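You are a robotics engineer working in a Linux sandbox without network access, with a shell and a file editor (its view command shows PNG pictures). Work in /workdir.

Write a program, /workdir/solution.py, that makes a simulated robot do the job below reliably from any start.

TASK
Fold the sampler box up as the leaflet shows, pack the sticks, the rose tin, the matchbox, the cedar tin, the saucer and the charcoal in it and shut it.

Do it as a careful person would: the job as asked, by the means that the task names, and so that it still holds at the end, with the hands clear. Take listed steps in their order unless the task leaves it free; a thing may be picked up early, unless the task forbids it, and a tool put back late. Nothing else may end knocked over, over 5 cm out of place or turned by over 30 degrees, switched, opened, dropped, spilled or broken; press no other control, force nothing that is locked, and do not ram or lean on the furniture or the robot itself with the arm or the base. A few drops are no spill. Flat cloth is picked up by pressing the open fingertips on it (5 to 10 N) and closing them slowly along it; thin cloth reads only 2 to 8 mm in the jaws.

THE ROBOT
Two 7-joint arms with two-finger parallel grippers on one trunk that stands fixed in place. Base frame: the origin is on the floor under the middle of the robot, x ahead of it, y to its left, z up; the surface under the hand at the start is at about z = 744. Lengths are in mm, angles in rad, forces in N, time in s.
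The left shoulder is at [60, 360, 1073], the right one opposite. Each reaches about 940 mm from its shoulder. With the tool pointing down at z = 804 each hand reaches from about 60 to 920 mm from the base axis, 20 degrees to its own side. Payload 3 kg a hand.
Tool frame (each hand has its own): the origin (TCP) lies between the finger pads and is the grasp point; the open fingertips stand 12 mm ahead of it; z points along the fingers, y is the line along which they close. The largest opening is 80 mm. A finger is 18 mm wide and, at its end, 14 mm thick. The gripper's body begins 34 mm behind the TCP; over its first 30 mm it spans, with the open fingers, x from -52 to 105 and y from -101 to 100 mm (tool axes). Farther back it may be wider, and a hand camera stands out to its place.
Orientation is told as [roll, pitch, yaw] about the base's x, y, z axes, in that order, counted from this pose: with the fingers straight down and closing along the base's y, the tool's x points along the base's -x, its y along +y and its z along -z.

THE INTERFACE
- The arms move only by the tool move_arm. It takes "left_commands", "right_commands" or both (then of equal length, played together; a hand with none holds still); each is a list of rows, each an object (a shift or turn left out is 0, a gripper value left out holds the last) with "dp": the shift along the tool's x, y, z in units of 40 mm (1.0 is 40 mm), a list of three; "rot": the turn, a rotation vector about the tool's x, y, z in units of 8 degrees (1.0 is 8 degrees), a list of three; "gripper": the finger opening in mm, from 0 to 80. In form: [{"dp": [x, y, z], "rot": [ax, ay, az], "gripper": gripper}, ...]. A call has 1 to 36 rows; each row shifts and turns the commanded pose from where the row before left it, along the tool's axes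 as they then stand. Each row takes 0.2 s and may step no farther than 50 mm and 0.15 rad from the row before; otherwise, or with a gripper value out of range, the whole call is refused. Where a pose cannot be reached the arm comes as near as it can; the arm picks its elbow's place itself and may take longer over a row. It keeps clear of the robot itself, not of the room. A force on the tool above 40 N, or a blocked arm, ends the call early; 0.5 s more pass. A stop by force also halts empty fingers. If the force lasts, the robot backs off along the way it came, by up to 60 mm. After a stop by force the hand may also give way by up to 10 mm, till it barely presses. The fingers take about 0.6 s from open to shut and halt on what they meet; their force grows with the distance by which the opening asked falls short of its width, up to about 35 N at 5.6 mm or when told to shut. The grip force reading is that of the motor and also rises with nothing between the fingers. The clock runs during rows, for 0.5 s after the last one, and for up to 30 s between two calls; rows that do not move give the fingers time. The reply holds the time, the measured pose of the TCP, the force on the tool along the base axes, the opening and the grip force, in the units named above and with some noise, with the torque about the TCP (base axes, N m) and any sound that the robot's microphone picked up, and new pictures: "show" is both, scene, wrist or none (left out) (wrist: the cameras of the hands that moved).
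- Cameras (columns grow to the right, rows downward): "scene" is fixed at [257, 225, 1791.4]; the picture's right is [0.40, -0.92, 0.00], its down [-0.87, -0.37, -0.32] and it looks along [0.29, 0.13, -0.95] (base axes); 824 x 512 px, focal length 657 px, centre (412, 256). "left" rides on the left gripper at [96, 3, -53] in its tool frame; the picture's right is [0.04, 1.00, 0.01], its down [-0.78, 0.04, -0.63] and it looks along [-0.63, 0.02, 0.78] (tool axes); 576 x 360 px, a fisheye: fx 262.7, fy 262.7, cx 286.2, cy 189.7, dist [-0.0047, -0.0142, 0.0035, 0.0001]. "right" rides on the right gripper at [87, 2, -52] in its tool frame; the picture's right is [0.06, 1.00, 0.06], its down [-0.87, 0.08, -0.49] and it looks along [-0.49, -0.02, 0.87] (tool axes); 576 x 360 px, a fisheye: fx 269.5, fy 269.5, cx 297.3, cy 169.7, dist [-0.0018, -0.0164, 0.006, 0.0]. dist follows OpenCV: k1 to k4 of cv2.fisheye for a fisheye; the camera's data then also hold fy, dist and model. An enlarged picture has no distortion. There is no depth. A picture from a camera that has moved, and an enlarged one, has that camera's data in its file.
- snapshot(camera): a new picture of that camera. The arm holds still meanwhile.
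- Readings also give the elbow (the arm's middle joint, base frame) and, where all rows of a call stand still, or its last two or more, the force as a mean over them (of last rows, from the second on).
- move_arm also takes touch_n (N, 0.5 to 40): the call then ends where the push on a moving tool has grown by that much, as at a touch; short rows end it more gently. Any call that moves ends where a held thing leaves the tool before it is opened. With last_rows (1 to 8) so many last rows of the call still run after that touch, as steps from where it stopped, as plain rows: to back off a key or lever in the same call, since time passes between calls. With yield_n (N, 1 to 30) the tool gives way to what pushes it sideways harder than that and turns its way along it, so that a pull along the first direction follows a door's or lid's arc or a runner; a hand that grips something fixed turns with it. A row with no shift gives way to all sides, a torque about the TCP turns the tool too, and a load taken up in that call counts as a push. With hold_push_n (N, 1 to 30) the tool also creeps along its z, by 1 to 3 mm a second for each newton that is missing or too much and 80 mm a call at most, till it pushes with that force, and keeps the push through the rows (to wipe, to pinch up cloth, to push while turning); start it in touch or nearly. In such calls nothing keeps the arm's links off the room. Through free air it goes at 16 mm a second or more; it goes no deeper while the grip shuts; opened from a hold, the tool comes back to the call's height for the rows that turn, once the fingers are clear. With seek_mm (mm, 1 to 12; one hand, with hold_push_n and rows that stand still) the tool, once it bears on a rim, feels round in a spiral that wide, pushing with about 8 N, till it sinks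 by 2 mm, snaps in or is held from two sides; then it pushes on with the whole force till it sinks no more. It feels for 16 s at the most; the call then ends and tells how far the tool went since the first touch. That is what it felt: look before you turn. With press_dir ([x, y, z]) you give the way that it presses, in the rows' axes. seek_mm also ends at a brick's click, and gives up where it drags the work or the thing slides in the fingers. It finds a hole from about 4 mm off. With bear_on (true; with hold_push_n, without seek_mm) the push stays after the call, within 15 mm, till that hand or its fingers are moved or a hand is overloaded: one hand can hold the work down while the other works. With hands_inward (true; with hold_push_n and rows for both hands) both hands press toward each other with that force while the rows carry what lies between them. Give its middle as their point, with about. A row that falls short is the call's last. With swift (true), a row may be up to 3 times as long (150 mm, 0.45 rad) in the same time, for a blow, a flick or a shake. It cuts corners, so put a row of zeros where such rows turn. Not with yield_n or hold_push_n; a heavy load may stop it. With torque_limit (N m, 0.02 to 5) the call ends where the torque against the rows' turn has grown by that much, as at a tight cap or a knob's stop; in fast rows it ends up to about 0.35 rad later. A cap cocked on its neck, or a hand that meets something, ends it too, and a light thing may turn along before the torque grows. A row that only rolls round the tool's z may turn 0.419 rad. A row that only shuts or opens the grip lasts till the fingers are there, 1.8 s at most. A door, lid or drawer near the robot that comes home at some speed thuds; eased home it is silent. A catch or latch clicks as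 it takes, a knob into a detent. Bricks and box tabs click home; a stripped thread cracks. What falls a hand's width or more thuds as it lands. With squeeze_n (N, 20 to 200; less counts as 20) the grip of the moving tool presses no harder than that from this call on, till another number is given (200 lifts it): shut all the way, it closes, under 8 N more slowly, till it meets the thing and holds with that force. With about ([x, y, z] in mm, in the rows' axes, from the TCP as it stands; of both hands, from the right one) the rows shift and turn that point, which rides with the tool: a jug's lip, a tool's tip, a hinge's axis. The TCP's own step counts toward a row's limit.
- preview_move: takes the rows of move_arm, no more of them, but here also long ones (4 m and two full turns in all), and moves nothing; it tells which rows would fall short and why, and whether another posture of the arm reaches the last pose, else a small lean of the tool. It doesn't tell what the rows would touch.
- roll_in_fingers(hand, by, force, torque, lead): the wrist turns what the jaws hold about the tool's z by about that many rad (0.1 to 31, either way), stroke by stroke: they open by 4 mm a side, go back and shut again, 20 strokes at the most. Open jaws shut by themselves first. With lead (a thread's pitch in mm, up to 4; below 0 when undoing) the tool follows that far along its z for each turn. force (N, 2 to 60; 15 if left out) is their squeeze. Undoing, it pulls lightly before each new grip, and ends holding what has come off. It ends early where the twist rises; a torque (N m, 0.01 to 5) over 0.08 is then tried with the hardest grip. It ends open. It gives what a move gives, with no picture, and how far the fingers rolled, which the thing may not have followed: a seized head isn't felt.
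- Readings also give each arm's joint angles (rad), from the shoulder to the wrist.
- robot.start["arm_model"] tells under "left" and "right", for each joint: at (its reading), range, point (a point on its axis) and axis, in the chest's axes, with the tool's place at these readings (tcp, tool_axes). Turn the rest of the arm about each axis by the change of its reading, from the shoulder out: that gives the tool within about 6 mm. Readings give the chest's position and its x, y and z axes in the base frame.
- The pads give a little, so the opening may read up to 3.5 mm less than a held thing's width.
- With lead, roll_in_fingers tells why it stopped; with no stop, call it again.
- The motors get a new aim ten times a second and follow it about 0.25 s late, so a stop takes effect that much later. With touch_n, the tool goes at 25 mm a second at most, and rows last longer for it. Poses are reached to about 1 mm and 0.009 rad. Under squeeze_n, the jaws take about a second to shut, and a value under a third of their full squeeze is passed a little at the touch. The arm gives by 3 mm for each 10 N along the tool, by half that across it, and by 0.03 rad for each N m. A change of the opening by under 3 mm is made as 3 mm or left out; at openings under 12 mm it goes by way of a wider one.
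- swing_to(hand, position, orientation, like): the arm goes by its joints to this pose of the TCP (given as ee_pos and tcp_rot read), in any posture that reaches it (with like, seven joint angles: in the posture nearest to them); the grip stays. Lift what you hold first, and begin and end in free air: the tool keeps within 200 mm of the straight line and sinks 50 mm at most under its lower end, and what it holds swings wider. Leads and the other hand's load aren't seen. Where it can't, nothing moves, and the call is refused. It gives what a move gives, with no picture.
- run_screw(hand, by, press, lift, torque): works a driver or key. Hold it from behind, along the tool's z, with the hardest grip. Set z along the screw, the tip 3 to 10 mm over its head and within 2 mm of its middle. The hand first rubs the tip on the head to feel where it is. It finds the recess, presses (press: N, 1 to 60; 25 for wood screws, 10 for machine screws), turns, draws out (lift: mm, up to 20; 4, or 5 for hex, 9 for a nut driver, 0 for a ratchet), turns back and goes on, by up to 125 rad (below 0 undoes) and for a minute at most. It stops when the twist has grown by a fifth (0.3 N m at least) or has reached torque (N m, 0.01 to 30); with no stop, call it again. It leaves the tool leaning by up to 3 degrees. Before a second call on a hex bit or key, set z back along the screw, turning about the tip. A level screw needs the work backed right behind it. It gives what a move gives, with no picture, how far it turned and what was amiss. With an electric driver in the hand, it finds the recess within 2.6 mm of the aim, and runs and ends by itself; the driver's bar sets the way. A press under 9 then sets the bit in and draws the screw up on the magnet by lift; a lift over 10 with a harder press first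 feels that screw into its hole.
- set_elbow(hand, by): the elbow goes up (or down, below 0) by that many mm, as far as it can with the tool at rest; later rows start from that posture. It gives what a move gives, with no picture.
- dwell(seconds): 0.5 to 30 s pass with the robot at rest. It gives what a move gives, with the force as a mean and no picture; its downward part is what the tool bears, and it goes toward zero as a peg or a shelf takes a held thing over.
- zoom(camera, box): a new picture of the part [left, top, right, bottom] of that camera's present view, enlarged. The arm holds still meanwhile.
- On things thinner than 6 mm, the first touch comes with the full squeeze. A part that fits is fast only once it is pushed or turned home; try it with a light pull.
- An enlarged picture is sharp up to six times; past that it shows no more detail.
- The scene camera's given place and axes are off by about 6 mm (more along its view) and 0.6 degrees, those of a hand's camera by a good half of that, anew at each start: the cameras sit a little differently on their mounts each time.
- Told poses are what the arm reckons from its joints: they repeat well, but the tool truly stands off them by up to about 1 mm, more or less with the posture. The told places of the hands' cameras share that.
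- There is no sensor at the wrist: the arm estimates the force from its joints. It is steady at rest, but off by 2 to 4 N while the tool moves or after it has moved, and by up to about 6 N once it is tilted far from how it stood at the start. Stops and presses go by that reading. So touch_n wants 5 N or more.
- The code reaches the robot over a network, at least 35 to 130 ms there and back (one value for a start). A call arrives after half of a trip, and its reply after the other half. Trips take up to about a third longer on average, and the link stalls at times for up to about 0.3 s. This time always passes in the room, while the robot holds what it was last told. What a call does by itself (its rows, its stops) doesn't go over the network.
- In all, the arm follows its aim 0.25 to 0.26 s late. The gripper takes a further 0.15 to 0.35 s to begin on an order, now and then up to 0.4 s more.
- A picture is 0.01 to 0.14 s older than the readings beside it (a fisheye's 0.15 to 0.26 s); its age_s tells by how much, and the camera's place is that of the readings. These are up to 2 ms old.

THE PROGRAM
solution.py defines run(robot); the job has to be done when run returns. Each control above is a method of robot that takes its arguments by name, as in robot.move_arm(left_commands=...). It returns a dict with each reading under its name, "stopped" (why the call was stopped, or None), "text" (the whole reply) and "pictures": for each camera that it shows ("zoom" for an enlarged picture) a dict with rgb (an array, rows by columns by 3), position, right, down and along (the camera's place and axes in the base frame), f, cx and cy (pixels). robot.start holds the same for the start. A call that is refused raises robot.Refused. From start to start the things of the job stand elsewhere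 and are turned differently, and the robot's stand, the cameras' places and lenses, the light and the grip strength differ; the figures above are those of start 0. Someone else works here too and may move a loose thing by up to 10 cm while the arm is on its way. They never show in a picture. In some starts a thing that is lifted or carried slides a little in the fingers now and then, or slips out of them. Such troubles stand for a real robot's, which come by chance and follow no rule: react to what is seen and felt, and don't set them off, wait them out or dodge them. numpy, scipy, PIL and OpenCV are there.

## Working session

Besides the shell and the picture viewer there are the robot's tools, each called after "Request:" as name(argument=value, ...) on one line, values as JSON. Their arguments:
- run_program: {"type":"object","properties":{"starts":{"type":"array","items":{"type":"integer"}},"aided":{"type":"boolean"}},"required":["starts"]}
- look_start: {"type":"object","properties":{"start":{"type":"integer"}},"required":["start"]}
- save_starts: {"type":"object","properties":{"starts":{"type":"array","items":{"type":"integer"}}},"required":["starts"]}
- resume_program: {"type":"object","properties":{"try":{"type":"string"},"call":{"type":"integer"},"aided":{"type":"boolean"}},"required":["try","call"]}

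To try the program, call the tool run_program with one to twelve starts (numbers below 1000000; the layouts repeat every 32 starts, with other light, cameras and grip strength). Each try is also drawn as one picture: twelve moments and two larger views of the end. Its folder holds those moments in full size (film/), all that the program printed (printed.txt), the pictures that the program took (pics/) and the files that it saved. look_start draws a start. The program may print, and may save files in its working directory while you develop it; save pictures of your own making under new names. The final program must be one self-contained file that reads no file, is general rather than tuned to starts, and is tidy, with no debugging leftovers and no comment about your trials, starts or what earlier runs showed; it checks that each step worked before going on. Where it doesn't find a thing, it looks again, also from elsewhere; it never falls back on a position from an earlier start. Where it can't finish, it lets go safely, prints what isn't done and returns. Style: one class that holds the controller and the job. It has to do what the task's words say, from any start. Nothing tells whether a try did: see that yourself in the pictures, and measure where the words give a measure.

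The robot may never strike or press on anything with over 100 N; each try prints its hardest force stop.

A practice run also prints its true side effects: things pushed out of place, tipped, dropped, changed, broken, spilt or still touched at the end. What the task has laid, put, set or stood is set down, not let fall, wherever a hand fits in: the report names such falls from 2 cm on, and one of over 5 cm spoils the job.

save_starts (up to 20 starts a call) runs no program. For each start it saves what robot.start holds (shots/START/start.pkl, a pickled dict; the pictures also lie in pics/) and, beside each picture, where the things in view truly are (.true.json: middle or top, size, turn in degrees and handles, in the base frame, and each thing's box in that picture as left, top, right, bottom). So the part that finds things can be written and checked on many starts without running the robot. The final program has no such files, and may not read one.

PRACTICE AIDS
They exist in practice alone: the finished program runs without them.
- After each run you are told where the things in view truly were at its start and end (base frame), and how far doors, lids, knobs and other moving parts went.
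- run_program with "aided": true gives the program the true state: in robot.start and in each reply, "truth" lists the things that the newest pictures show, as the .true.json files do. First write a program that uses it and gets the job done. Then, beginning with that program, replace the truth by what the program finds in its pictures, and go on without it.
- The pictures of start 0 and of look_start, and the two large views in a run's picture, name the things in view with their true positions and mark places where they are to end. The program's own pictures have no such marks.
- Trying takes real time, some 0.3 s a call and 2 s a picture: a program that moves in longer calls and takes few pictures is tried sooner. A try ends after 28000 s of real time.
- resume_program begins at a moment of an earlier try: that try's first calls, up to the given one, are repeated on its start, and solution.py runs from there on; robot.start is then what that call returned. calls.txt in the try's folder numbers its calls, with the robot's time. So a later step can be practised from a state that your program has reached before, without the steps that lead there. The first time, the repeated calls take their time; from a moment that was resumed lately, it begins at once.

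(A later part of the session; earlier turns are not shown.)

Request:
run_program(starts=[5], aided=true)

```text
start 5: the program crashed; ended at 0 s after 1 calls; force stops 0; side effects: none; picture: runs/003_start5/film.png
truly, at the start (base frame, mm): sampler box middle [628.0, -4.0, 745.0], turned 7.0 degrees; sticks middle [615.0, -410.0, 753.0], turned 106.0 degrees; sampler box inside top [628.0, -2.0, 746.0], turned 7.0 degrees; rose tin middle [890.0, -255.0, 754.0], turned 114.0 degrees; matchbox middle [860.0, -369.0, 751.0], turned 131.0 degrees; cedar tin middle [698.0, -233.0, 754.0], turned 121.0 degrees; saucer middle [589.0, -306.0, 752.0], turned 10.0 degrees; charcoal middle [679.0, -399.0, 753.0], turned -5.0 degrees; sampler box left back ear middle [505.0, 93.0, 745.0], turned to 0.0 degrees (shut 90.0, open 0.0); sampler box left side middle [518.0, -17.0, 745.0], turned to 0.0 degrees (shut 90.0, open 0.0); sampler box left lid wing middle [502.0, 203.0, 745.0], turned to 0.0 degrees (shut 90.0, open 0.0); sampler box back wall middle [615.0, 107.0, 745.0], turned to -0.0 degrees (shut 90.0, open 0.0); sampler box lid middle [602.0, 212.0, 745.0], turned to 0.0 degrees (shut 90.0, open 0.0); sampler box left front ear middle [531.0, -129.0, 745.0], turned to -0.0 degrees (shut 90.0, open 0.0); sampler box front wall middle [641.0, -114.0, 745.0], turned to -0.0 degrees (shut 90.0, open 0.0); sampler box right back ear middle [725.0, 119.0, 745.0], turned to 0.0 degrees (shut 90.0, open 0.0)
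truly, at the end (base frame, mm): sampler box middle [628.0, -4.0, 745.0], turned 7.0 degrees; sticks middle [615.0, -410.0, 753.0], turned 106.0 degrees; sampler box inside top [628.0, -2.0, 746.0], turned 7.0 degrees; rose tin middle [890.0, -255.0, 754.0], turned 114.0 degrees; matchbox middle [860.0, -369.0, 751.0], turned 131.0 degrees; cedar tin middle [698.0, -233.0, 754.0], turned 121.0 degrees; saucer middle [589.0, -306.0, 752.0], turned 10.0 degrees; charcoal middle [679.0, -399.0, 753.0], turned -5.0 degrees; sampler box left back ear middle [505.0, 93.0, 745.0], turned to 0.0 degrees (shut 90.0, open 0.0); sampler box left side middle [518.0, -17.0, 745.0], turned to 0.0 degrees (shut 90.0, open 0.0); sampler box left lid wing middle [502.0, 203.0, 745.0], turned to 0.0 degrees (shut 90.0, open 0.0); sampler box back wall middle [615.0, 107.0, 745.0], turned to -0.0 degrees (shut 90.0, open 0.0); sampler box lid middle [602.0, 212.0, 745.0], turned to 0.0 degrees (shut 90.0, open 0.0); sampler box left front ear middle [531.0, -129.0, 745.0], turned to -0.0 degrees (shut 90.0, open 0.0); sampler box front wall middle [641.0, -114.0, 745.0], turned to -0.0 degrees (shut 90.0, open 0.0); sampler box right back ear middle [725.0, 119.0, 745.0], turned to 0.0 degrees (shut 90.0, open 0.0)
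truly, parts that move: sampler box left back ear turns from 90 (shut) to 0 (open) degrees: 0 at the start, 0 to 0 on the way, 0 at the end; sampler box left side turns from 90 (shut) to 0 (open) degrees: 0 at the start, 0 to 0 on the way, 0 at the end; sampler box left lid wing turns from 90 (shut) to 0 (open) degrees: 0 at the start, 0 to 0 on the way, 0 at the end; sampler box back wall turns from 90 (shut) to 0 (open) degrees: -0 at the start, -0 to -0 on the way, -0 at the end; sampler box lid turns from 90 (shut) to 0 (open) degrees: 0 at the start, 0 to 0 on the way, 0 at the end; sampler box left front ear turns from 90 (shut) to 0 (open) degrees: -0 at the start, -0 to -0 on the way, -0 at the end; sampler box front wall turns from 90 (shut) to 0 (open) degrees: -0 at the start, -0 to -0 on the way, -0 at the end; sampler box right back ear turns from 90 (shut) to 0 (open) degrees: 0 at the start, 0 to 0 on the way, 0 at the end
": 0, "foot_top_z": [743.0, 759.0]}, {"name": "cedar tin", "centre": [698.0, -233.0, 754.0], "size": [48.0, 48.0, 22.0], "yaw": 121.0, "tilt": 0, "foot_top_z": [743.0, 765.0]}, {"name": "saucer", "centre": [589.0, -306.0, 752.0], "size": [48.0, 48.0, 16.0], "yaw": 10.0, "tilt": 0, "foot_top_z": [743.0, 760.0]}, {"name": "charcoal", "centre": [679.0, -399.0, 753.0], "size": [52.0, 34.0, 20.0], "yaw": -5.0, "tilt": 0, "foot_top_z": [743.0, 763.0]}, {"name": "sampler box left back ear", "centre": [505.0, 93.0, 745.0], "handles": [[512.0, 115.0, 745.0]], "moves": "turns", "axis": [0.99, 0.12, 0.0], "pivot": [507.0, 65.0, 745.0], "now": 0.0, "shut_open": [90.0, 0.0]}, {"name": "sampler box left side", "centre": [518.0, -17.0, 745.0], "moves": "turns", "axis": [-0.12, 0.99, 0.0], "pivot": [542.0, -14.0, 745.0], "now": 0.0, "shut_open": [90.0,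 0.0]}, {"name": "sampler box left lid wing", "centre": [502.0, 203.0, 745.0], "handles": [[486.0, 213.0, 745.0]], "moves": "turns", "axis": [-0.12, 0.99, 0.0], "pivot": [521.0, 202.0, 745.0], "now": 0.0, "shut_open": [90.0, 0.0]}, {"name": "sampler box back wall", "centre": [615.0, 107.0, 745.0], "moves": "turns", "axis": [0.99, 0.12, 0.0], "pivot": [618.0, 82.0, 745.0], "now": -0.0, "shut_open": [90.0, 0.0]}, {"name": "sampler box lid", "centre": [602.0, 212.0, 745.0], "moves": "turns", "axis": [0.99, 0.12, 0.0], "pivot": [612.0, 131.0, 745.0], "now": 0.0, "shut_open": [90.0, 0.0]}, {"name": "sampler box left front ear", "centre": [531.0, -129.0, 745.0], "handles": [[544.0, -150.0, 745.0]], "moves": "turns", "axis": [-0.99, -0.12, 0.0], "pivot": [527.0, -100.0, 745.0], "now": -0.0, "shut_open": [90.0, 0.0]}, {"name": "sampler box front wall", "centre": [641.0, -114.0, 745.0], "moves": "turns", "axis": [-0.99, -0.12, 0.0], "pivot": [638.0, -90.0, 745.0], "now": -0.0, "shut_open": [90.0, 0.0]}, {"name": "sampler box right back ear", "centre": [725.0, 119.0, 745.0], "handles": [[718.0, 140.0, 745.0]], "moves": "turns", "axis": [0.99, 0.12, 0.0], "pivot": [729.0, 92.0, 745.0], "now": 0.0, "shut_open": [90.0, 0.0]}]
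Traceback (most recent call last):
  File "solution.py", line 6, in run
    print(r['pictures']['zoom']['rgb'].shape, r['time'])
                                              ~^^^^^^^^
KeyError: 'time'
```

```bash
cd /workdir && cat > solution.py <<'E'
import json
def run(robot):
    for b in ([20,80,200,200],[130,80,310,200],[40,170,220,290],[150,140,330,260],[80,220,260,340],[180,180,360,300],[130,230,490,480]):
        r=robot.zoom(camera='scene',box=b)
        print(r['pictures']['zoom']['rgb'].shape, r.keys(), r['text'])
E
```

```text
(no output)
```

Request:
run_program(starts=[5], aided=true)

```text
start 5: the program ran to its end; ended at 0 s after 7 calls; force stops 0; side effects: none; picture: runs/004_start5/film.png
truly, at the start (base frame, mm): sampler box middle [628.0, -4.0, 745.0], turned 7.0 degrees; sticks middle [615.0, -410.0, 753.0], turned 106.0 degrees; sampler box inside top [628.0, -2.0, 746.0], turned 7.0 degrees; rose tin middle [890.0, -255.0, 754.0], turned 114.0 degrees; matchbox middle [860.0, -369.0, 751.0], turned 131.0 degrees; cedar tin middle [698.0, -233.0, 754.0], turned 121.0 degrees; saucer middle [589.0, -306.0, 752.0], turned 10.0 degrees; charcoal middle [679.0, -399.0, 753.0], turned -5.0 degrees; sampler box left back ear middle [505.0, 93.0, 745.0], turned to 0.0 degrees (shut 90.0, open 0.0); sampler box left side middle [518.0, -17.0, 745.0], turned to 0.0 degrees (shut 90.0, open 0.0); sampler box left lid wing middle [502.0, 203.0, 745.0], turned to 0.0 degrees (shut 90.0, open 0.0); sampler box back wall middle [615.0, 107.0, 745.0], turned to -0.0 degrees (shut 90.0, open 0.0); sampler box lid middle [602.0, 212.0, 745.0], turned to 0.0 degrees (shut 90.0, open 0.0); sampler box left front ear middle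 [531.0, -129.0, 745.0], turned to -0.0 degrees (shut 90.0, open 0.0); sampler box front wall middle [641.0, -114.0, 745.0], turned to -0.0 degrees (shut 90.0, open 0.0); sampler box right back ear middle [725.0, 119.0, 745.0], turned to 0.0 degrees (shut 90.0, open 0.0)
truly, at the end (base frame, mm): sampler box middle [628.0, -4.0, 745.0], turned 7.0 degrees; sticks middle [615.0, -410.0, 753.0], turned 106.0 degrees; sampler box inside top [628.0, -2.0, 746.0], turned 7.0 degrees; rose tin middle [890.0, -255.0, 754.0], turned 114.0 degrees; matchbox middle [860.0, -369.0, 751.0], turned 131.0 degrees; cedar tin middle [698.0, -233.0, 754.0], turned 121.0 degrees; saucer middle [589.0, -306.0, 752.0], turned 10.0 degrees; charcoal middle [679.0, -399.0, 753.0], turned -5.0 degrees; sampler box left back ear middle [505.0, 93.0, 745.0], turned to 0.0 degrees (shut 90.0, open 0.0); sampler box left side middle [518.0, -17.0, 745.0], turned to 0.0 degrees (shut 90.0, open 0.0); sampler box left lid wing middle [502.0, 203.0, 745.0], turned to 0.0 degrees (shut 90.0, open 0.0); sampler box back wall middle [615.0, 107.0, 745.0], turned to -0.0 degrees (shut 90.0, open 0.0); sampler box lid middle [602.0, 212.0, 745.0], turned to 0.0 degrees (shut 90.0, open 0.0); sampler box left front ear middle [531.0, -129.0, 745.0], turned to -0.0 degrees (shut 90.0, open 0.0); sampler box front wall middle [641.0, -114.0, 745.0], turned to -0.0 degrees (shut 90.0, open 0.0); sampler box right back ear middle [725.0, 119.0, 745.0], turned to 0.0 degrees (shut 90.0, open 0.0)
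truly, parts that move: sampler box left back ear turns from 90 (shut) to 0 (open) degrees: 0 at the start, 0 to 0 on the way, 0 at the end; sampler box left side turns from 90 (shut) to 0 (open) degrees: 0 at the start, 0 to 0 on the way, 0 at the end; sampler box left lid wing turns from 90 (shut) to 0 (open) degrees: 0 at the start, 0 to 0 on the way, 0 at the end; sampler box back wall turns from 90 (shut) to 0 (open) degrees: -0 at the start, -0 to -0 on the way, -0 at the end; sampler box lid turns from 90 (shut) to 0 (open) degrees: 0 at the start, 0 to 0 on the way, 0 at the end; sampler box left front ear turns from 90 (shut) to 0 (open) degrees: -0 at the start, -0 to -0 on the way, -0 at the end; sampler box front wall turns from 90 (shut) to 0 (open) degrees: -0 at the start, -0 to -0 on the way, -0 at the end; sampler box right back ear turns from 90 (shut) to 0 (open) degrees: 0 at the start, 0 to 0 on the way, 0 at the end
(512, 824, 3) dict_keys(['stopped', 'text', '4.27 times; it has an f, cx and cy of its own', 'truth', 'pictures']) 4.27 times; it has an f, cx and cy of its own
(512, 824, 3) dict_keys(['stopped', 'text', '4.27 times; it has an f, cx and cy of its own', 'truth', 'pictures']) 4.27 times; it has an f, cx and cy of its own
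(512, 824, 3) dict_keys(['stopped', 'text', '4.27 times; it has an f, cx and cy of its own', 'truth', 'pictures']) 4.27 times; it has an f, cx and cy of its own
(512, 824, 3) dict_keys(['stopped', 'text', '4.27 times; it has an f, cx and cy of its own', 'truth', 'pictures']) 4.27 times; it has an f, cx and cy of its own
(512, 824, 3) dict_keys(['stopped', 'text', '4.27 times; it has an f, cx and cy of its own', 'truth', 'pictures']) 4.27 times; it has an f, cx and cy of its own
(512, 824, 3) dict_keys(['stopped', 'text', '4.27 times; it has an f, cx and cy of its own', 'truth', 'pictures']) 4.27 times; it has an f, cx and cy of its own
(512, 824, 3) dict_keys(['stopped', 'text', '2.05 times; it has an f, cx and cy of its own', 'truth', 'pictures']) 2.05 times; it has an f, cx and cy of its own
```

```bash
cd /workdir && ls -R runs/004*; cat runs/004*/calls.txt
```

```text
runs/004_start5:
calls.txt
film
film.png
pics
printed.txt
solution.py

runs/004_start5/film:
00_0s.png
01_0s.png
02_0s.png
03_0s.png
04_0s.png
05_0s.png
06_0s.png
07_0s.png
08_0s.png
09_0s.png
10_0s.png
11_0s.png

runs/004_start5/pics:
000_left.json
000_left.png
000_right.json
000_right.png
000_scene.json
000_scene.png
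001_zoom.json
001_zoom.png
002_zoom.json
002_zoom.png
003_zoom.json
003_zoom.png
004_zoom.json
004_zoom.png
005_zoom.json
005_zoom.png
006_zoom.json
006_zoom.png
007_zoom.json
007_zoom.png
1 0.0 s zoom
2 0.1 s zoom
3 0.2 s zoom
4 0.2 s zoom
5 0.3 s zoom
6 0.3 s zoom
7 0.4 s zoom
```

```bash
cd /workdir && cat > dev/tile.py <<'E'
#!/usr/bin/env python3
import sys, numpy as np, cv2, os
out=sys.argv[1]; cols=int(sys.argv[2]); fs=sys.argv[3:]
ims=[cv2.imread(f) for f in fs]
W=int(os.environ.get('W',0)) or max(i.shape[1] for i in ims)
ims=[cv2.resize(i,(W,int(i.shape[0]*W/i.shape[1])),interpolation=cv2.INTER_AREA if i.shape[1]>W else cv2.INTER_CUBIC) for i in ims]
H=max(i.shape[0] for i in ims)
o=[]
for f,i in zip(fs,ims):
    c=np.zeros((H,W,3),np.uint8); c[:i.shape[0]]=i
    cv2.putText(c,os.path.basename(f)[:-4],(4,16),0,0.55,(0,0,255),2); o.append(c)
while len(o)%cols:o.append(o[0]*0)
cv2.imwrite(out,np.vstack([np.hstack(o[i:i+cols]) for i in range(0,len(o),cols)]))
E
chmod +x dev/tile.py; dev/tile.py out/a.png 2 runs/004*/pics/00[1-6]_zoom.png
```

```text
(no output)
```

View /workdir/out/a.png

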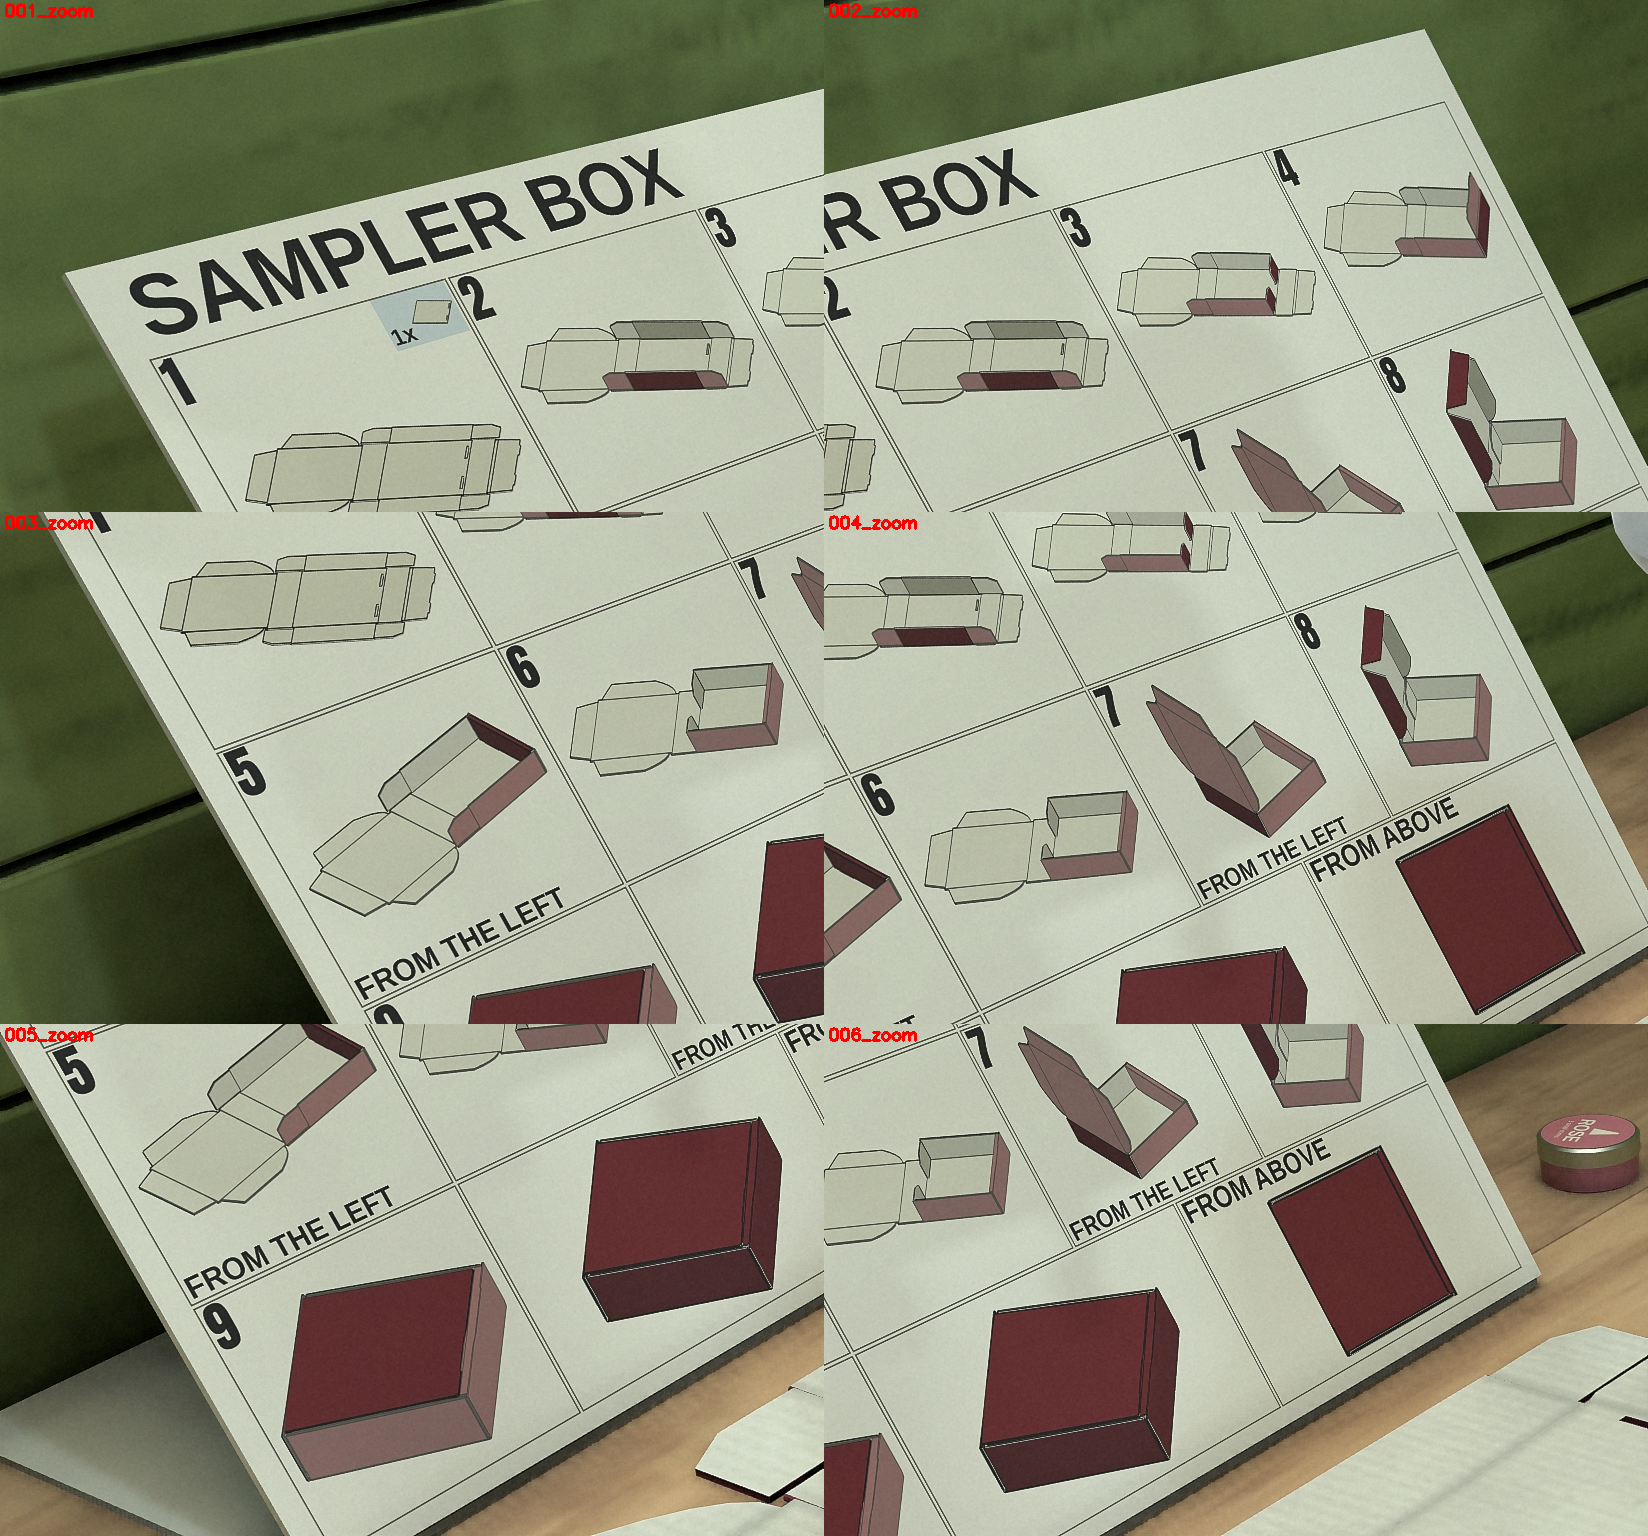

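View /workdir/runs/004_start5/film.png

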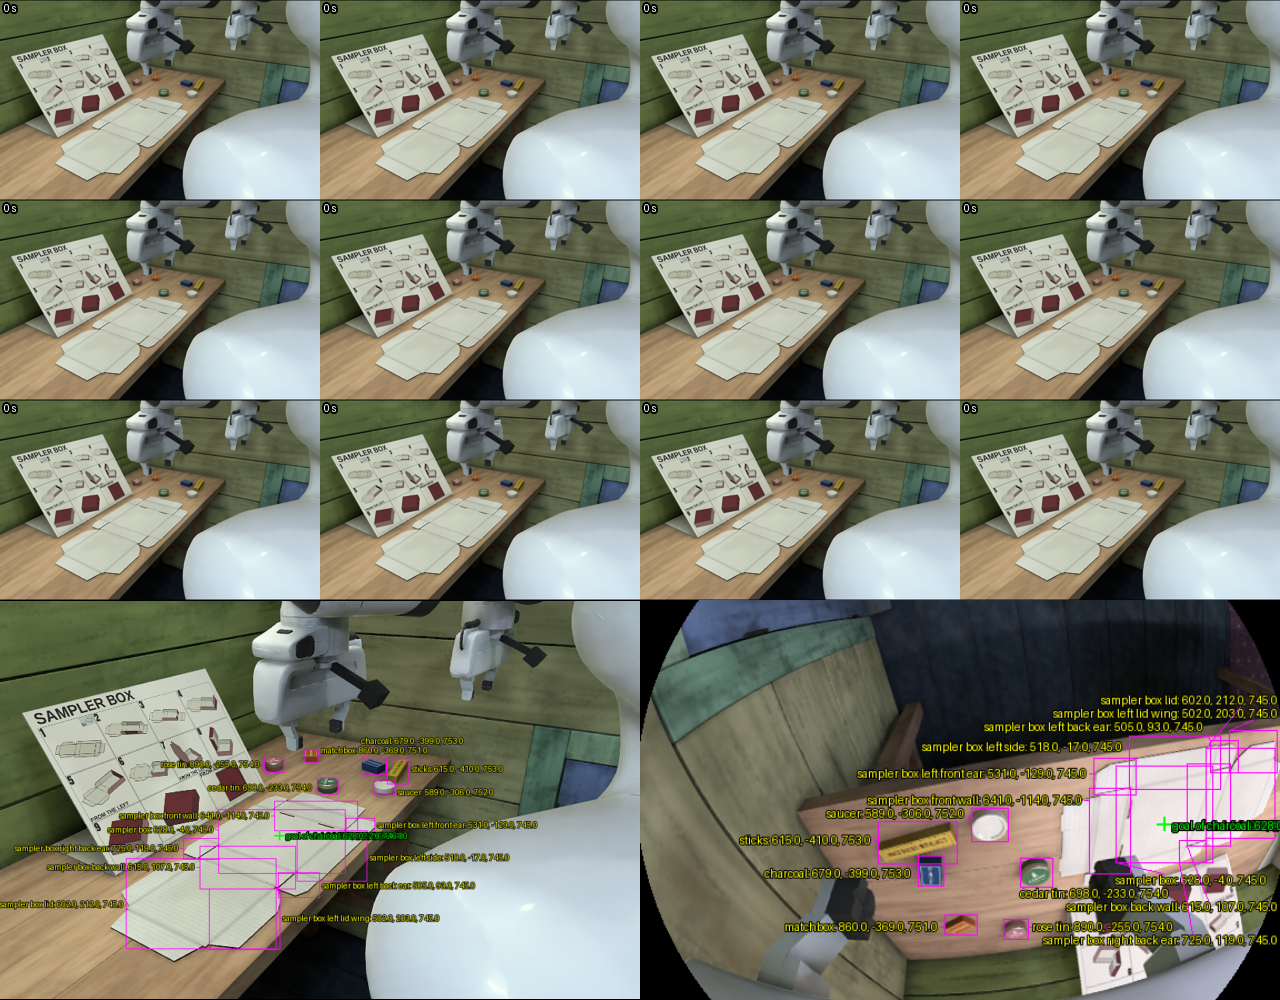

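```bash
cd /workdir && python3 - <<'E'
import json,pickle,numpy as np,collections
acc=collections.defaultdict(list)
for s in range(32):
    T={}
    for c in ['scene','left','right']:
        for t in json.load(open(f'/workdir/shots/{s}/pics/000_{c}.true.json'))['things']: T[t['name']]=t
    b=T['sampler box']; a=np.radians(b['yaw']); R=np.array([[np.cos(a),np.sin(a),0],[-np.sin(a),np.cos(a),0],[0,0,1]])
    o=np.array(b['centre']); o[2]=b['foot_top_z'][0]
    d=pickle.load(open(f'/workdir/shots/{s}/start.pkl','rb'))
    if s<12: print(s,d['left_ee_pos'],d['left_tcp_rot'],d['right_ee_pos'],d['right_tcp_rot'],(R@(d['pictures']['scene']['position']-o)).round(),d['pictures']['scene']['f'],d['pictures']['left'].get('model'))
    acc['top'].append([b['foot_top_z'][1]-b['foot_top_z'][0]])
    for n,t in T.items():
        for k in ['centre','pivot','top']:
            if k in t: acc[n+' '+k].append(R@(np.array(t[k])-o))
        if 'handles' in t: acc[n+' handle'].append(R@(np.array(t['handles'][0])-o))
        if 'size' in t: acc[n+' size'].append(t['size'])
for k in sorted(acc):
    v=np.array(acc[k]); print(k,len(v),v.mean(0).round(1),v.std(0).round(1), (v.min(0).round(),v.max(0).round()) if v.std(0).max()>3 else '')
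E
python3 -c "import mujoco" ; python3 -c "import matplotlib"; python3 -c "import numba"; which gcc g++ cc; python3 --version
```

```text
0 [459.0, 359.5, 1027.5] [0.0, 0.0, 0.0] [573.6, -20.2, 1002.8] [0.0, 0.0, -0.002] [-265.  -56. 1047.] 656.7 fisheye
1 [569.8, 33.9, 1060.8] [0.0, 0.0, 0.0] [515.8, -414.7, 1049.1] [0.0, 0.0, 0.0] [-300.  666.  642.] 533.7 fisheye
2 [479.8, 75.9, 1053.8] [0.0, -0.002, 0.0] [501.4, -253.2, 1019.3] [-0.002, 0.002, 0.002] [-124.  732.  629.] 494.7 fisheye
3 [480.6, -67.4, 1033.0] [0.0, 0.0, 0.0] [437.3, -509.7, 990.2] [0.002, 0.0, 0.0] [-154.  654.  704.] 492.1 fisheye
4 [599.2, 102.4, 1035.3] [0.0, 0.0, 0.0] [465.6, -238.9, 1029.1] [0.0, 0.0, 0.0] [-108.  648.  725.] 476.1 fisheye
5 [479.8, 71.1, 1004.8] [0.0, 0.0, -0.002] [404.4, -323.0, 1003.1] [-0.002, 0.002, -0.002] [-490.  653.  474.] 625.5 fisheye
6 [659.7, -28.3, 1009.6] [0.0, 0.0, 0.0] [378.3, -526.8, 992.6] [0.0, 0.0, 0.0] [-312.  921.  971.] 703.4 fisheye
7 [636.1, 248.6, 1021.3] [0.0, 0.0, 0.0] [590.1, -262.7, 986.2] [0.0, 0.0, 0.0] [-569. 1082.  488.] 703.4 fisheye
8 [406.9, 55.5, 1059.4] [-0.002, 0.0, 0.0] [515.7, -380.3, 988.8] [0.0, 0.0, -0.002] [-310.  684.  630.] 496.9 fisheye
9 [483.8, -34.8, 977.0] [0.0, 0.0, 0.0] [353.4, -459.1, 1025.3] [0.0, -0.002, 0.0] [-80. 672. 755.] 503.9 fisheye
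10 [478.1, -80.9, 1040.1] [0.0, 0.0, 0.0] [373.9, -415.7, 1043.5] [0.0, 0.0, 0.0] [-349.  552.  760.] 657.4 fisheye
11 [479.1, 80.9, 1067.6] [-0.002, -0.002, 0.002] [443.5, -353.9, 1004.2] [0.002, -0.002, 0.002] [-650.  980. 1285.] 703.4 fisheye
box leaflet centre 14 [279.3 -32.3 132.9] [19.9 49.2  0.3] (array([ 242., -138.,  132.]), array([308.,  13., 133.]))
box leaflet size 14 [420. 193. 265.] [0. 0. 0.] 
cedar tin centre 32 [  44.4 -337.4   11. ] [148.4  82.    0. ] (array([-210., -548.,   11.]), array([ 356., -213.,   11.]))
cedar tin size 32 [48. 48. 22.] [0. 0. 0.] 
charcoal centre 32 [  80.2 -351.6   10. ] [109.3  81.9   0. ] (array([-126., -484.,   10.]), array([ 283., -217.,   10.]))
charcoal size 32 [52. 34. 20.] [0. 0. 0.] 
matchbox centre 32 [  77.7 -340.5    8. ] [121.8  78.6   0. ] (array([-120., -513.,    8.]), array([ 326., -222.,    8.]))
matchbox size 32 [53. 36. 16.] [0. 0. 0.] 
rose tin centre 32 [  87.  -331.8   11. ] [112.1  71.5   0. ] (array([-251., -452.,   11.]), array([ 313., -191.,   11.]))
rose tin size 32 [48. 48. 22.] [0. 0. 0.] 
sampler box back wall centre 29 [1.000e-01 1.113e+02 1.700e+00] [0.5 0.3 0.5] 
sampler box back wall pivot 29 [ 0.1 86.6  1.7] [0.5 0.4 0.5] 
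sampler box centre 32 [0.  0.  1.6] [0.  0.  0.5] 
sampler box front wall centre 28 [-1.000e-01 -1.112e+02  1.600e+00] [0.7 0.3 0.5] 
sampler box front wall pivot 28 [ -0.1 -86.5   1.6] [0.6 0.4 0.5] 
sampler box inner wall centre 17 [-1.000e-01 -1.667e+02  1.500e+00] [0.9 0.3 0.5] 
sampler box inner wall handle 17 [-1.000e-01 -1.828e+02  1.500e+00] [0.7 0.4 0.5] 
sampler box inner wall pivot 17 [  -0.  -142.5    1.5] [0.6 0.4 0.5] 
sampler box inside size 32 [146. 136.] [0. 0.] 
sampler box inside top 32 [-0.1  1.8  3. ] [0.3 0.4 0. ] 
sampler box left back ear centre 20 [-111.   110.8    1.8] [0.5 0.6 0.4] 
sampler box left back ear handle 20 [-101.2  131.8    1.8] [0.6 0.6 0.4] 
sampler box left back ear pivot 20 [-111.7   83.1    1.8] [0.4 0.7 0.4] 
sampler box left front ear centre 19 [-111.2 -112.4    1.6] [0.6 0.5 0.5] 
sampler box left front ear handle 19 [-101.2 -135.2    1.6] [0.8 0.7 0.5] 
sampler box left front ear pivot 19 [-111.9  -83.2    1.6] [0.5 0.5 0.5] 
sampler box left lid wing centre 7 [-100.9  220.7    1.9] [1.  0.6 0.3] 
sampler box left lid wing handle 7 [-114.6  232.     1.9] [0.7 0.6 0.3] 
sampler box left lid wing pivot 7 [-82.  217.5   1.9] [0.6 0.5 0.3] 
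sampler box left side centre 26 [-1.111e+02 -1.000e-01  1.700e+00] [0.4 0.6 0.5] 
sampler box left side pivot 26 [-86.5   0.1   1.7] [0.5 0.5 0.5] 
sampler box lid centre 8 [1.000e-01 2.175e+02 2.000e+00] [0.7 0.2 0. ] 
sampler box lid pivot 8 [1.000e-01 1.355e+02 2.000e+00] [0.4 0.3 0. ] 
sampler box right back ear centre 17 [110.9 110.7   1.7] [0.5 0.7 0.5] 
sampler box right back ear handle 17 [106.8 131.7   1.7] [0.5 0.6 0.5] 
sampler box right back ear pivot 17 [111.7  83.2   1.7] [0.5 0.6 0.5] 
sampler box right front ear centre 15 [ 110.9 -112.4    1.4] [0.6 0.7 0.5] 
sampler box right front ear handle 15 [ 106.6 -135.3    1.4] [0.7 0.7 0.5] 
sampler box right front ear pivot 15 [111.5 -83.3   1.4] [0.6 0.7 0.5] 
sampler box right lid wing centre 3 [101.4 220.6   1.7] [0.7 0.2 0.5] 
sampler box right lid wing handle 3 [115.6 231.7   1.7] [0.9 0.2 0.5] 
sampler box right lid wing pivot 3 [ 82.6 217.3   1.7] [0.7 0.4 0.5] 
sampler box right side centre 27 [111.2  -0.    1.6] [0.4 0.7 0.5] 
sampler box right side pivot 27 [86.5  0.   1.6] [0.4 0.5 0.5] 
sampler box size 32 [173. 173.   3.] [0. 0. 0.] 
sampler box wall top centre 26 [-1.000e-01 -1.391e+02  1.600e+00] [0.8 0.4 0.5] 
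sampler box wall top pivot 26 [  -0.2 -135.6    1.6] [0.7 0.3 0.5] 
saucer centre 32 [  35.1 -337.3    8.4] [125.   88.    0.5] (array([-169., -508.,    8.]), array([ 287., -170.,    9.]))
saucer size 32 [48. 48. 16.] [0. 0. 0.] 
sticks centre 32 [ -22.9 -355.    10. ] [111.7  72.5   0. ] (array([-176., -483.,   10.]), array([ 292., -202.,   10.]))
sticks size 32 [115.  26.  20.] [0. 0. 0.] 
top 32 [3.] [0.] 
Python 3.13.15Traceback (most recent call last):
  File "<string>", line 1, in <module>
    import matplotlib
ModuleNotFoundError: No module named 'matplotlib'
Traceback (most recent call last):
  File "<string>", line 1, in <module>
    import numba
ModuleNotFoundError: No module named 'numba'
which: no gcc in (/usr/local/sbin:/usr/local/bin:/usr/sbin:/usr/bin:/sbin:/bin)
which: no g++ in (/usr/local/sbin:/usr/local/bin:/usr/sbin:/usr/bin:/sbin:/bin)
which: no cc in (/usr/local/sbin:/usr/local/bin:/usr/sbin:/usr/bin:/sbin:/bin)
```

```bash
cd /workdir && cat > dev/lib.py <<'E'
import json, pickle, math
import numpy as np, cv2
from scipy.spatial.transform import Rotation as Rot, Slerp
np.set_printoptions(suppress=True, precision=1, linewidth=200)
R0 = np.diag([-1.0, 1.0, -1.0])
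def rx(d): return Rot.from_euler('x', d, degrees=True).as_matrix()
def ry(d): return Rot.from_euler('y', d, degrees=True).as_matrix()
def rz(d): return Rot.from_euler('z', d, degrees=True).as_matrix()
def V(*a): return np.array(a, float)
SHORT={'left side':'LS','right side':'RS','left front ear':'LFE','right front ear':'RFE','front wall':'FW','wall top':'WT','inner wall':'IW','left back ear':'LBE','right back ear':'RBE','back wall':'BW','lid':'LID','left lid wing':'LW','right lid wing':'RW'}
class Dev:
    def __init__(s, robot):
        s.robot = robot; s.last = robot.start; s.truth={}
        s.cmd = {h: s.meas(h) for h in ('left', 'right')}
        s.take(robot.start)
        s.log=open('log.txt','w')
    def p(s,*a):
        print(*a,file=s.log,flush=True)
    def take(s, r):
        if 'left_ee_pos' in r: s.last = r
        s.seen=[]
        for t in r.get('truth') or []:
            s.truth[t['name']] = t; s.seen.append(t['name'])
    def frame_truth(s):
        b = s.truth['sampler box']
        s.set_frame(b['centre'][0], b['centre'][1], b['foot_top_z'][0], b['yaw'])
    def set_frame(s,x,y,z,yaw):
        s.O = V(x,y,z); s.B = rz(yaw)
    def meas(s, h):
        return V(*s.last[h + '_ee_pos']), Rot.from_euler('xyz', s.last[h + '_tcp_rot']).as_matrix() @ R0
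    def pose(s, p, R=np.eye(3), at=(0,0,12)):
        """box-frame point p for tool point `at`; R turns the down-pointing tool in box axes"""
        W = s.B @ R @ R0
        return s.O + s.B @ V(*p) - W @ V(*at), W
    def tip(s,h,at=(0,0,12)):
        p,R=s.meas(h); return s.B.T@(p+R@V(*at)-s.O)
    def force(s,h): return s.B.T@V(*s.last[h+'_wrist_force'])
    def path(s, left=None, right=None, step=40, turn=0.14, grip=None, hold=0, **kw):
        """left/right: lists of poses, of equal length"""
        ways = {h: w for h, w in (('left', left), ('right', right)) if w is not None}
        seq = {h: [] for h in ways}
        cur = {h: s.cmd[h] for h in ways}
        for i in range(len(next(iter(ways.values())))):
            n = 1
            for h, w in ways.items():
                n = max(n, math.ceil(np.linalg.norm(w[i][0] - cur[h][0]) / step), math.ceil(Rot.from_matrix(cur[h][1].T @ w[i][1]).magnitude() / turn))
            for h, w in ways.items():
                rv = Rot.from_matrix(cur[h][1].T @ w[i][1]).as_rotvec()
                for k in range(1, n + 1):
                    seq[h].append((cur[h][0] + (w[i][0] - cur[h][0]) * k / n, cur[h][1] @ Rot.from_rotvec(rv * k / n).as_matrix()))
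                cur[h] = w[i]
        for h in ways: seq[h] += [seq[h][-1]] * hold
        N = len(next(iter(seq.values())))
        for a in range(0, N, 36):
            args = {}
            for h in ways:
                rows = []; p, R = s.cmd[h]
                for q, Q in seq[h][a:a + 36]:
                    row = {'dp': (R.T @ (q - p) / 40).tolist(), 'rot': (Rot.from_matrix(R.T @ Q).as_rotvec() / math.radians(8)).tolist()}
                    g = grip.get(h) if isinstance(grip, dict) else grip
                    if g is not None: row['gripper'] = g
                    rows.append(row); p, R = q, Q
                args[h + '_commands'] = rows; s.cmd[h] = (p, R)
            r = s.robot.move_arm(**args, **kw); s.take(r)
            extra=[l for l in r['text'].split('\n') if not l.startswith(('time','left_','right_','chest'))]
            if extra: s.p('   note:',extra)
            if r['stopped']:
                s.p('   stopped:', r['stopped'])
                for h in ways: s.cmd[h] = s.meas(h)
                break
        return r
    def go(s, h, *poses, **kw): return s.path(**{h: list(poses)}, **kw)
    def rep(s,tag=''):
        s.p(tag,'t=%.0f'%s.last['time'],*[f"{h[0]}: tip{s.tip(h)} err{s.B.T@(s.meas(h)[0]-s.cmd[h][0])} F{s.force(h)} w{s.last[h+'_grip_width']}" for h in ('left','right')])
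    def px(s,cam,P):
        d=V(*P)-cam['position']; z=d@cam['along']
        return cam['cx']+cam['f']*(d@cam['right'])/z, cam['cy']+cam['f']*(d@cam['down'])/z
    def zoom(s,p=(0,0,20),half=200,tag=''):
        if not hasattr(s,'scene'):
            s.scene=(s.robot.start.get('pictures') or {}).get('scene') or s.robot.snapshot(camera='scene')['pictures']['scene']
        P=s.O+s.B@V(*p); u,v=s.px(s.scene,P); k=half*s.scene['f']/np.linalg.norm(P-s.scene['position'])
        r=s.robot.zoom(camera='scene',box=[max(0,int(u-k)),max(0,int(v-k*.62)),min(824,int(u+k)),min(512,int(v+k*.62))]); s.take(r); s.angles(tag)
        return r
    def snap(s,c,tag=''):
        r=s.robot.snapshot(camera=c); s.take(r); s.angles(tag); return r['pictures'][c]
    def angles(s,tag=''):
        o=[]
        for n in s.seen:
            t=s.truth[n]
            if 'now' in t: o.append('%s=%.0f'%(SHORT.get(n[12:],n[12:]),t['now']))
            if n=='sampler box': o.append('box%s yaw%s tilt%s'%(s.B.T@(V(*t['centre'])-s.O),t['yaw'],t['tilt']))
        s.p('   >>',tag,' '.join(sorted(o)))
E
cat > dev/e1.py <<'E'
def run(robot):
    d=Dev(robot); d.frame_truth()
    # camera straight down: pitch the tool
    for y in (-70,100,260):
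        d.go('left',d.pose((80,y,190),ry(32)),show='wrist'); d.rep()
        d.p(d.last['text'])
        r=robot.zoom(camera='left',box=[130,40,446,300]); d.take(r)
    d.p(json.dumps(d.truth))
    d.go('left',d.pose((-100,250,150),rz(0)),grip=0); d.rep()
    d.zoom((-100,250,210),170)
    d.zoom((-100,250,170),50)
    d.go('left',d.pose((-100,250,150),rz(-45))); d.rep()
    d.zoom((-100,250,210),170)
    d.zoom((-100,250,170),50)
    d.go('left',d.pose((-100,250,150),rz(45)),grip=30); d.rep()
    d.zoom((-100,250,210),170)
    d.zoom((-100,250,170),50)
E
cat > dev/mk <<'E'
#!/bin/bash
cd /workdir; cat dev/lib.py "$@" > solution.py; python3 -m py_compile solution.py
E
chmod +x dev/mk; dev/mk dev/e1.py
```

```text
(no output)
```

Request:
run_program(starts=[5], aided=true)

```text
start 5: the program ran to its end; ended at 14 s after 15 calls; force stops 0; side effects: none; picture: runs/005_start5/film.png
truly, at the start (base frame, mm): sampler box middle [628.0, -4.0, 745.0], turned 7.0 degrees; sticks middle [615.0, -410.0, 753.0], turned 106.0 degrees; sampler box inside top [628.0, -2.0, 746.0], turned 7.0 degrees; rose tin middle [890.0, -255.0, 754.0], turned 114.0 degrees; matchbox middle [860.0, -369.0, 751.0], turned 131.0 degrees; cedar tin middle [698.0, -233.0, 754.0], turned 121.0 degrees; saucer middle [589.0, -306.0, 752.0], turned 10.0 degrees; charcoal middle [679.0, -399.0, 753.0], turned -5.0 degrees; sampler box left back ear middle [505.0, 93.0, 745.0], turned to 0.0 degrees (shut 90.0, open 0.0); sampler box left side middle [518.0, -17.0, 745.0], turned to 0.0 degrees (shut 90.0, open 0.0); sampler box left lid wing middle [502.0, 203.0, 745.0], turned to 0.0 degrees (shut 90.0, open 0.0); sampler box back wall middle [615.0, 107.0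, 745.0], turned to -0.0 degrees (shut 90.0, open 0.0); sampler box lid middle [602.0, 212.0, 745.0], turned to 0.0 degrees (shut 90.0, open 0.0); sampler box left front ear middle [531.0, -129.0, 745.0], turned to -0.0 degrees (shut 90.0, open 0.0); sampler box front wall middle [641.0, -114.0, 745.0], turned to -0.0 degrees (shut 90.0, open 0.0); sampler box right back ear middle [725.0, 119.0, 745.0], turned to 0.0 degrees (shut 90.0, open 0.0)
truly, at the end (base frame, mm): sampler box middle [628.0, -4.0, 745.0], turned 7.0 degrees; sticks middle [615.0, -410.0, 753.0], turned 106.0 degrees; sampler box inside top [628.0, -2.0, 746.0], turned 7.0 degrees; rose tin middle [890.0, -255.0, 754.0], turned 114.0 degrees; matchbox middle [860.0, -369.0, 751.0], turned 131.0 degrees; cedar tin middle [698.0, -233.0, 754.0], turned 121.0 degrees; saucer middle [589.0, -306.0, 752.0], turned 10.0 degrees; charcoal middle [679.0, -399.0, 753.0], turned -5.0 degrees; sampler box left lid wing middle [502.0, 203.0, 745.0], turned to 0.0 degrees (shut 90.0, open 0.0); sampler box lid flap middle [590.0, 313.0, 745.0], turned to 0.0 degrees (shut 90.0, open 0.0); sampler box lid middle [602.0, 212.0, 745.0], turned to 0.0 degrees (shut 90.0, open 0.0); sampler box left back ear middle [505.0, 93.0, 745.0], turned to 0.0 degrees (shut 90.0, open 0.0); sampler box back wall middle [615.0, 107.0, 745.0], turned to -0.0 degrees (shut 90.0, open 0.0); sampler box right lid wing middle [702.0, 227.0, 745.0], turned to 0.0 degrees (shut 90.0, open 0.0); green leaf bowl middle [482.0, 532.0, 758.0], turned -103.0 degrees; sampler box left side middle [518.0, -17.0, 745.0], turned to 0.0 degrees (shut 90.0, open 0.0)
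truly, parts that move: sampler box left back ear turns from 90 (shut) to 0 (open) degrees: 0 at the start, 0 to 0 on the way, 0 at the end; sampler box left side turns from 90 (shut) to 0 (open) degrees: 0 at the start, 0 to 0 on the way, 0 at the end; sampler box left lid wing turns from 90 (shut) to 0 (open) degrees: 0 at the start, 0 to 0 on the way, 0 at the end; sampler box back wall turns from 90 (shut) to 0 (open) degrees: -0 at the start, -0 to -0 on the way, -0 at the end; sampler box lid turns from 90 (shut) to 0 (open) degrees: 0 at the start, 0 to 0 on the way, 0 at the end; sampler box left front ear turns from 90 (shut) to 0 (open) degrees: -0 at the start, -0 to -0 on the way, -0 at the end; sampler box front wall turns from 90 (shut) to 0 (open) degrees: -0 at the start, -0 to -0 on the way, -0 at the end; sampler box right back ear turns from 90 (shut) to 0 (open) degrees: 0 at the start, 0 to 0 on the way, 0 at the end
```

```bash
cd /workdir && D=$(ls -d runs/* | tail -1); ls $D $D/pics | grep -v json; cut -c1-300 $D/log.txt | head -24; grep -h tip $D/log.txt | cut -c1-250; grep -o '"sampler box [a-z ]*tuck[^}]*}' $D/log.txt;  grep -o '"name": "[a-z ]*"' $D/log.txt | tr '\n' ' '
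```

```text
runs/005_start5:
calls.txt
film
film.png
log.txt
pics
printed.txt
solution.py

runs/005_start5/pics:
000_left.png
000_right.png
000_scene.png
001_left.png
002_zoom.png
003_left.png
004_zoom.png
005_left.png
007_zoom.png
009_zoom.png
010_zoom.png
012_zoom.png
013_zoom.png
016_zoom.png
017_zoom.png
   note: ['left hand out of reach, approached as far as the arm can: row 7 (row 7: the arm is stretched; short by 28.0 mm and 0.052 rad)', "left joints allow a turn about the tool's z of: [4.363, -1.396]"]
 t=2 l: tip[ 30.6 -32.7 202.7] err[-50.8  37.2  13.4] F[0.9 4.1 1.1] w80.0 r: tip[-261.  -289.6  248. ] err[-0.1 -0.2 -0.1] F[ 0.2 -0.   1.7] w80.0
time: 2.2
left_ee_pos: [667.3, -32.2, 956.6]
left_tcp_rot: [-0.009, 0.431, 0.094]
left_wrist_force: [0.4, 4.2, 1.1]
left_ft_torque: [-0.33, 0.17, 0.27]
left_grip_width: 80.0
left_finger_force: 0.1
left_joint angles: [0.463, 1.077, 0.094, 0.646, 0.171, 1.77, 0.621]
left_elbow: [340.0, 211.0, 1150.0]
left hand out of reach, approached as far as the arm can: row 7 (row 7: the arm is stretched; short by 28.0 mm and 0.052 rad)
right_ee_pos: [404.3, -323.2, 1003.0]
right_tcp_rot: [-0.002, 0.002, -0.002]
right_wrist_force: [0.2, 0.0, 1.7]
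right_ft_torque: [0.05, -0.04, 0.15]
right_grip_width: 80.0
right_finger_force: 0.0
right_joint angles: [0.026, -0.543, 0.086, 2.789, 0.054, 0.897, 0.066]
right_elbow: [-32.9, -355.1, 1386.1]
left joints allow a turn about the tool's z of: [4.363, -1.396]
chest position: [-0.2, -0.0, 1073.2]
chest axes: [[1.0, 0.0, 0.0001], [0.0, 1.0, 0.0], [-0.0001, 0.0, 1.0]]
   note: ["left joints allow a turn about the tool's z of: [4.538, -1.92]"]
 t=2 l: tip[ 30.6 -32.7 202.7] err[-50.8  37.2  13.4] F[0.9 4.1 1.1] w80.0 r: tip[-261.  -289.6  248. ] err[-0.1 -0.2 -0.1] F[ 0.2 -0.   1.7] w80.0
 t=4 l: tip[ 35.4 136.8 201.9] err[-46.   36.8  12.6] F[0.7 0.6 1.2] w80.0 r: tip[-260.8 -289.6  248. ] err[ 0.1 -0.2 -0.1] F[0.4 0.5 1.1] w80.0
 t=6 l: tip[ 39.3 296.7 201.4] err[-42.1  36.7  12.1] F[-0.3 -0.3  0.4] w80.0 r: tip[-260.9 -289.6  248. ] err[-0.  -0.2 -0.1] F[-0.1  0.7  1.5] w80.0
 t=8 l: tip[-133.3  291.2  138.6] err[-34.8  41.4 -11.5] F[ 2.6  1.9 -0.5] w0.0 r: tip[-261.  -289.6  248. ] err[-0.1 -0.2 -0.1] F[-0.4  0.3  0.6] w80.0
 t=10 l: tip[-133.4  291.3  138.4] err[-34.9  41.4 -11.7] F[1.3 3.3 1.4] w0.0 r: tip[-261.  -289.6  248. ] err[-0.1 -0.2 -0.1] F[-0.6  0.4  0.5] w80.0
 t=14 l: tip[-133.6  290.9  138.8] err[-35.1  41.  -11.3] F[ 0.6  2.3 -0.4] w30.0 r: tip[-260.8 -289.5  248. ] err[-0.  -0.1 -0.1] F[-0.4  0.6  0.7] w80.0
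"name": "sampler box" "name": "sticks" "name": "sampler box inside" "name": "rose tin" "name": "matchbox" "name": "cedar tin" "name": "saucer" "name": "charcoal" "name": "sampler box left back ear" "name": "sampler box left side" "name": "sampler box left lid wing" "name": "sampler box back wall" "name": "sampler box lid" "name": "sampler box left front ear" "name": "sampler box front wall" "name": "sampler box right back ear" "name": "sampler box right side" "name": "sampler box right front ear" "name": "sampler box wall top" "name": "sampler box inner wall" "name": "sampler box right lid wing" "name": "box leaflet" "name": "sampler box lid flap" "name": "yellow leaf bowl" 
```

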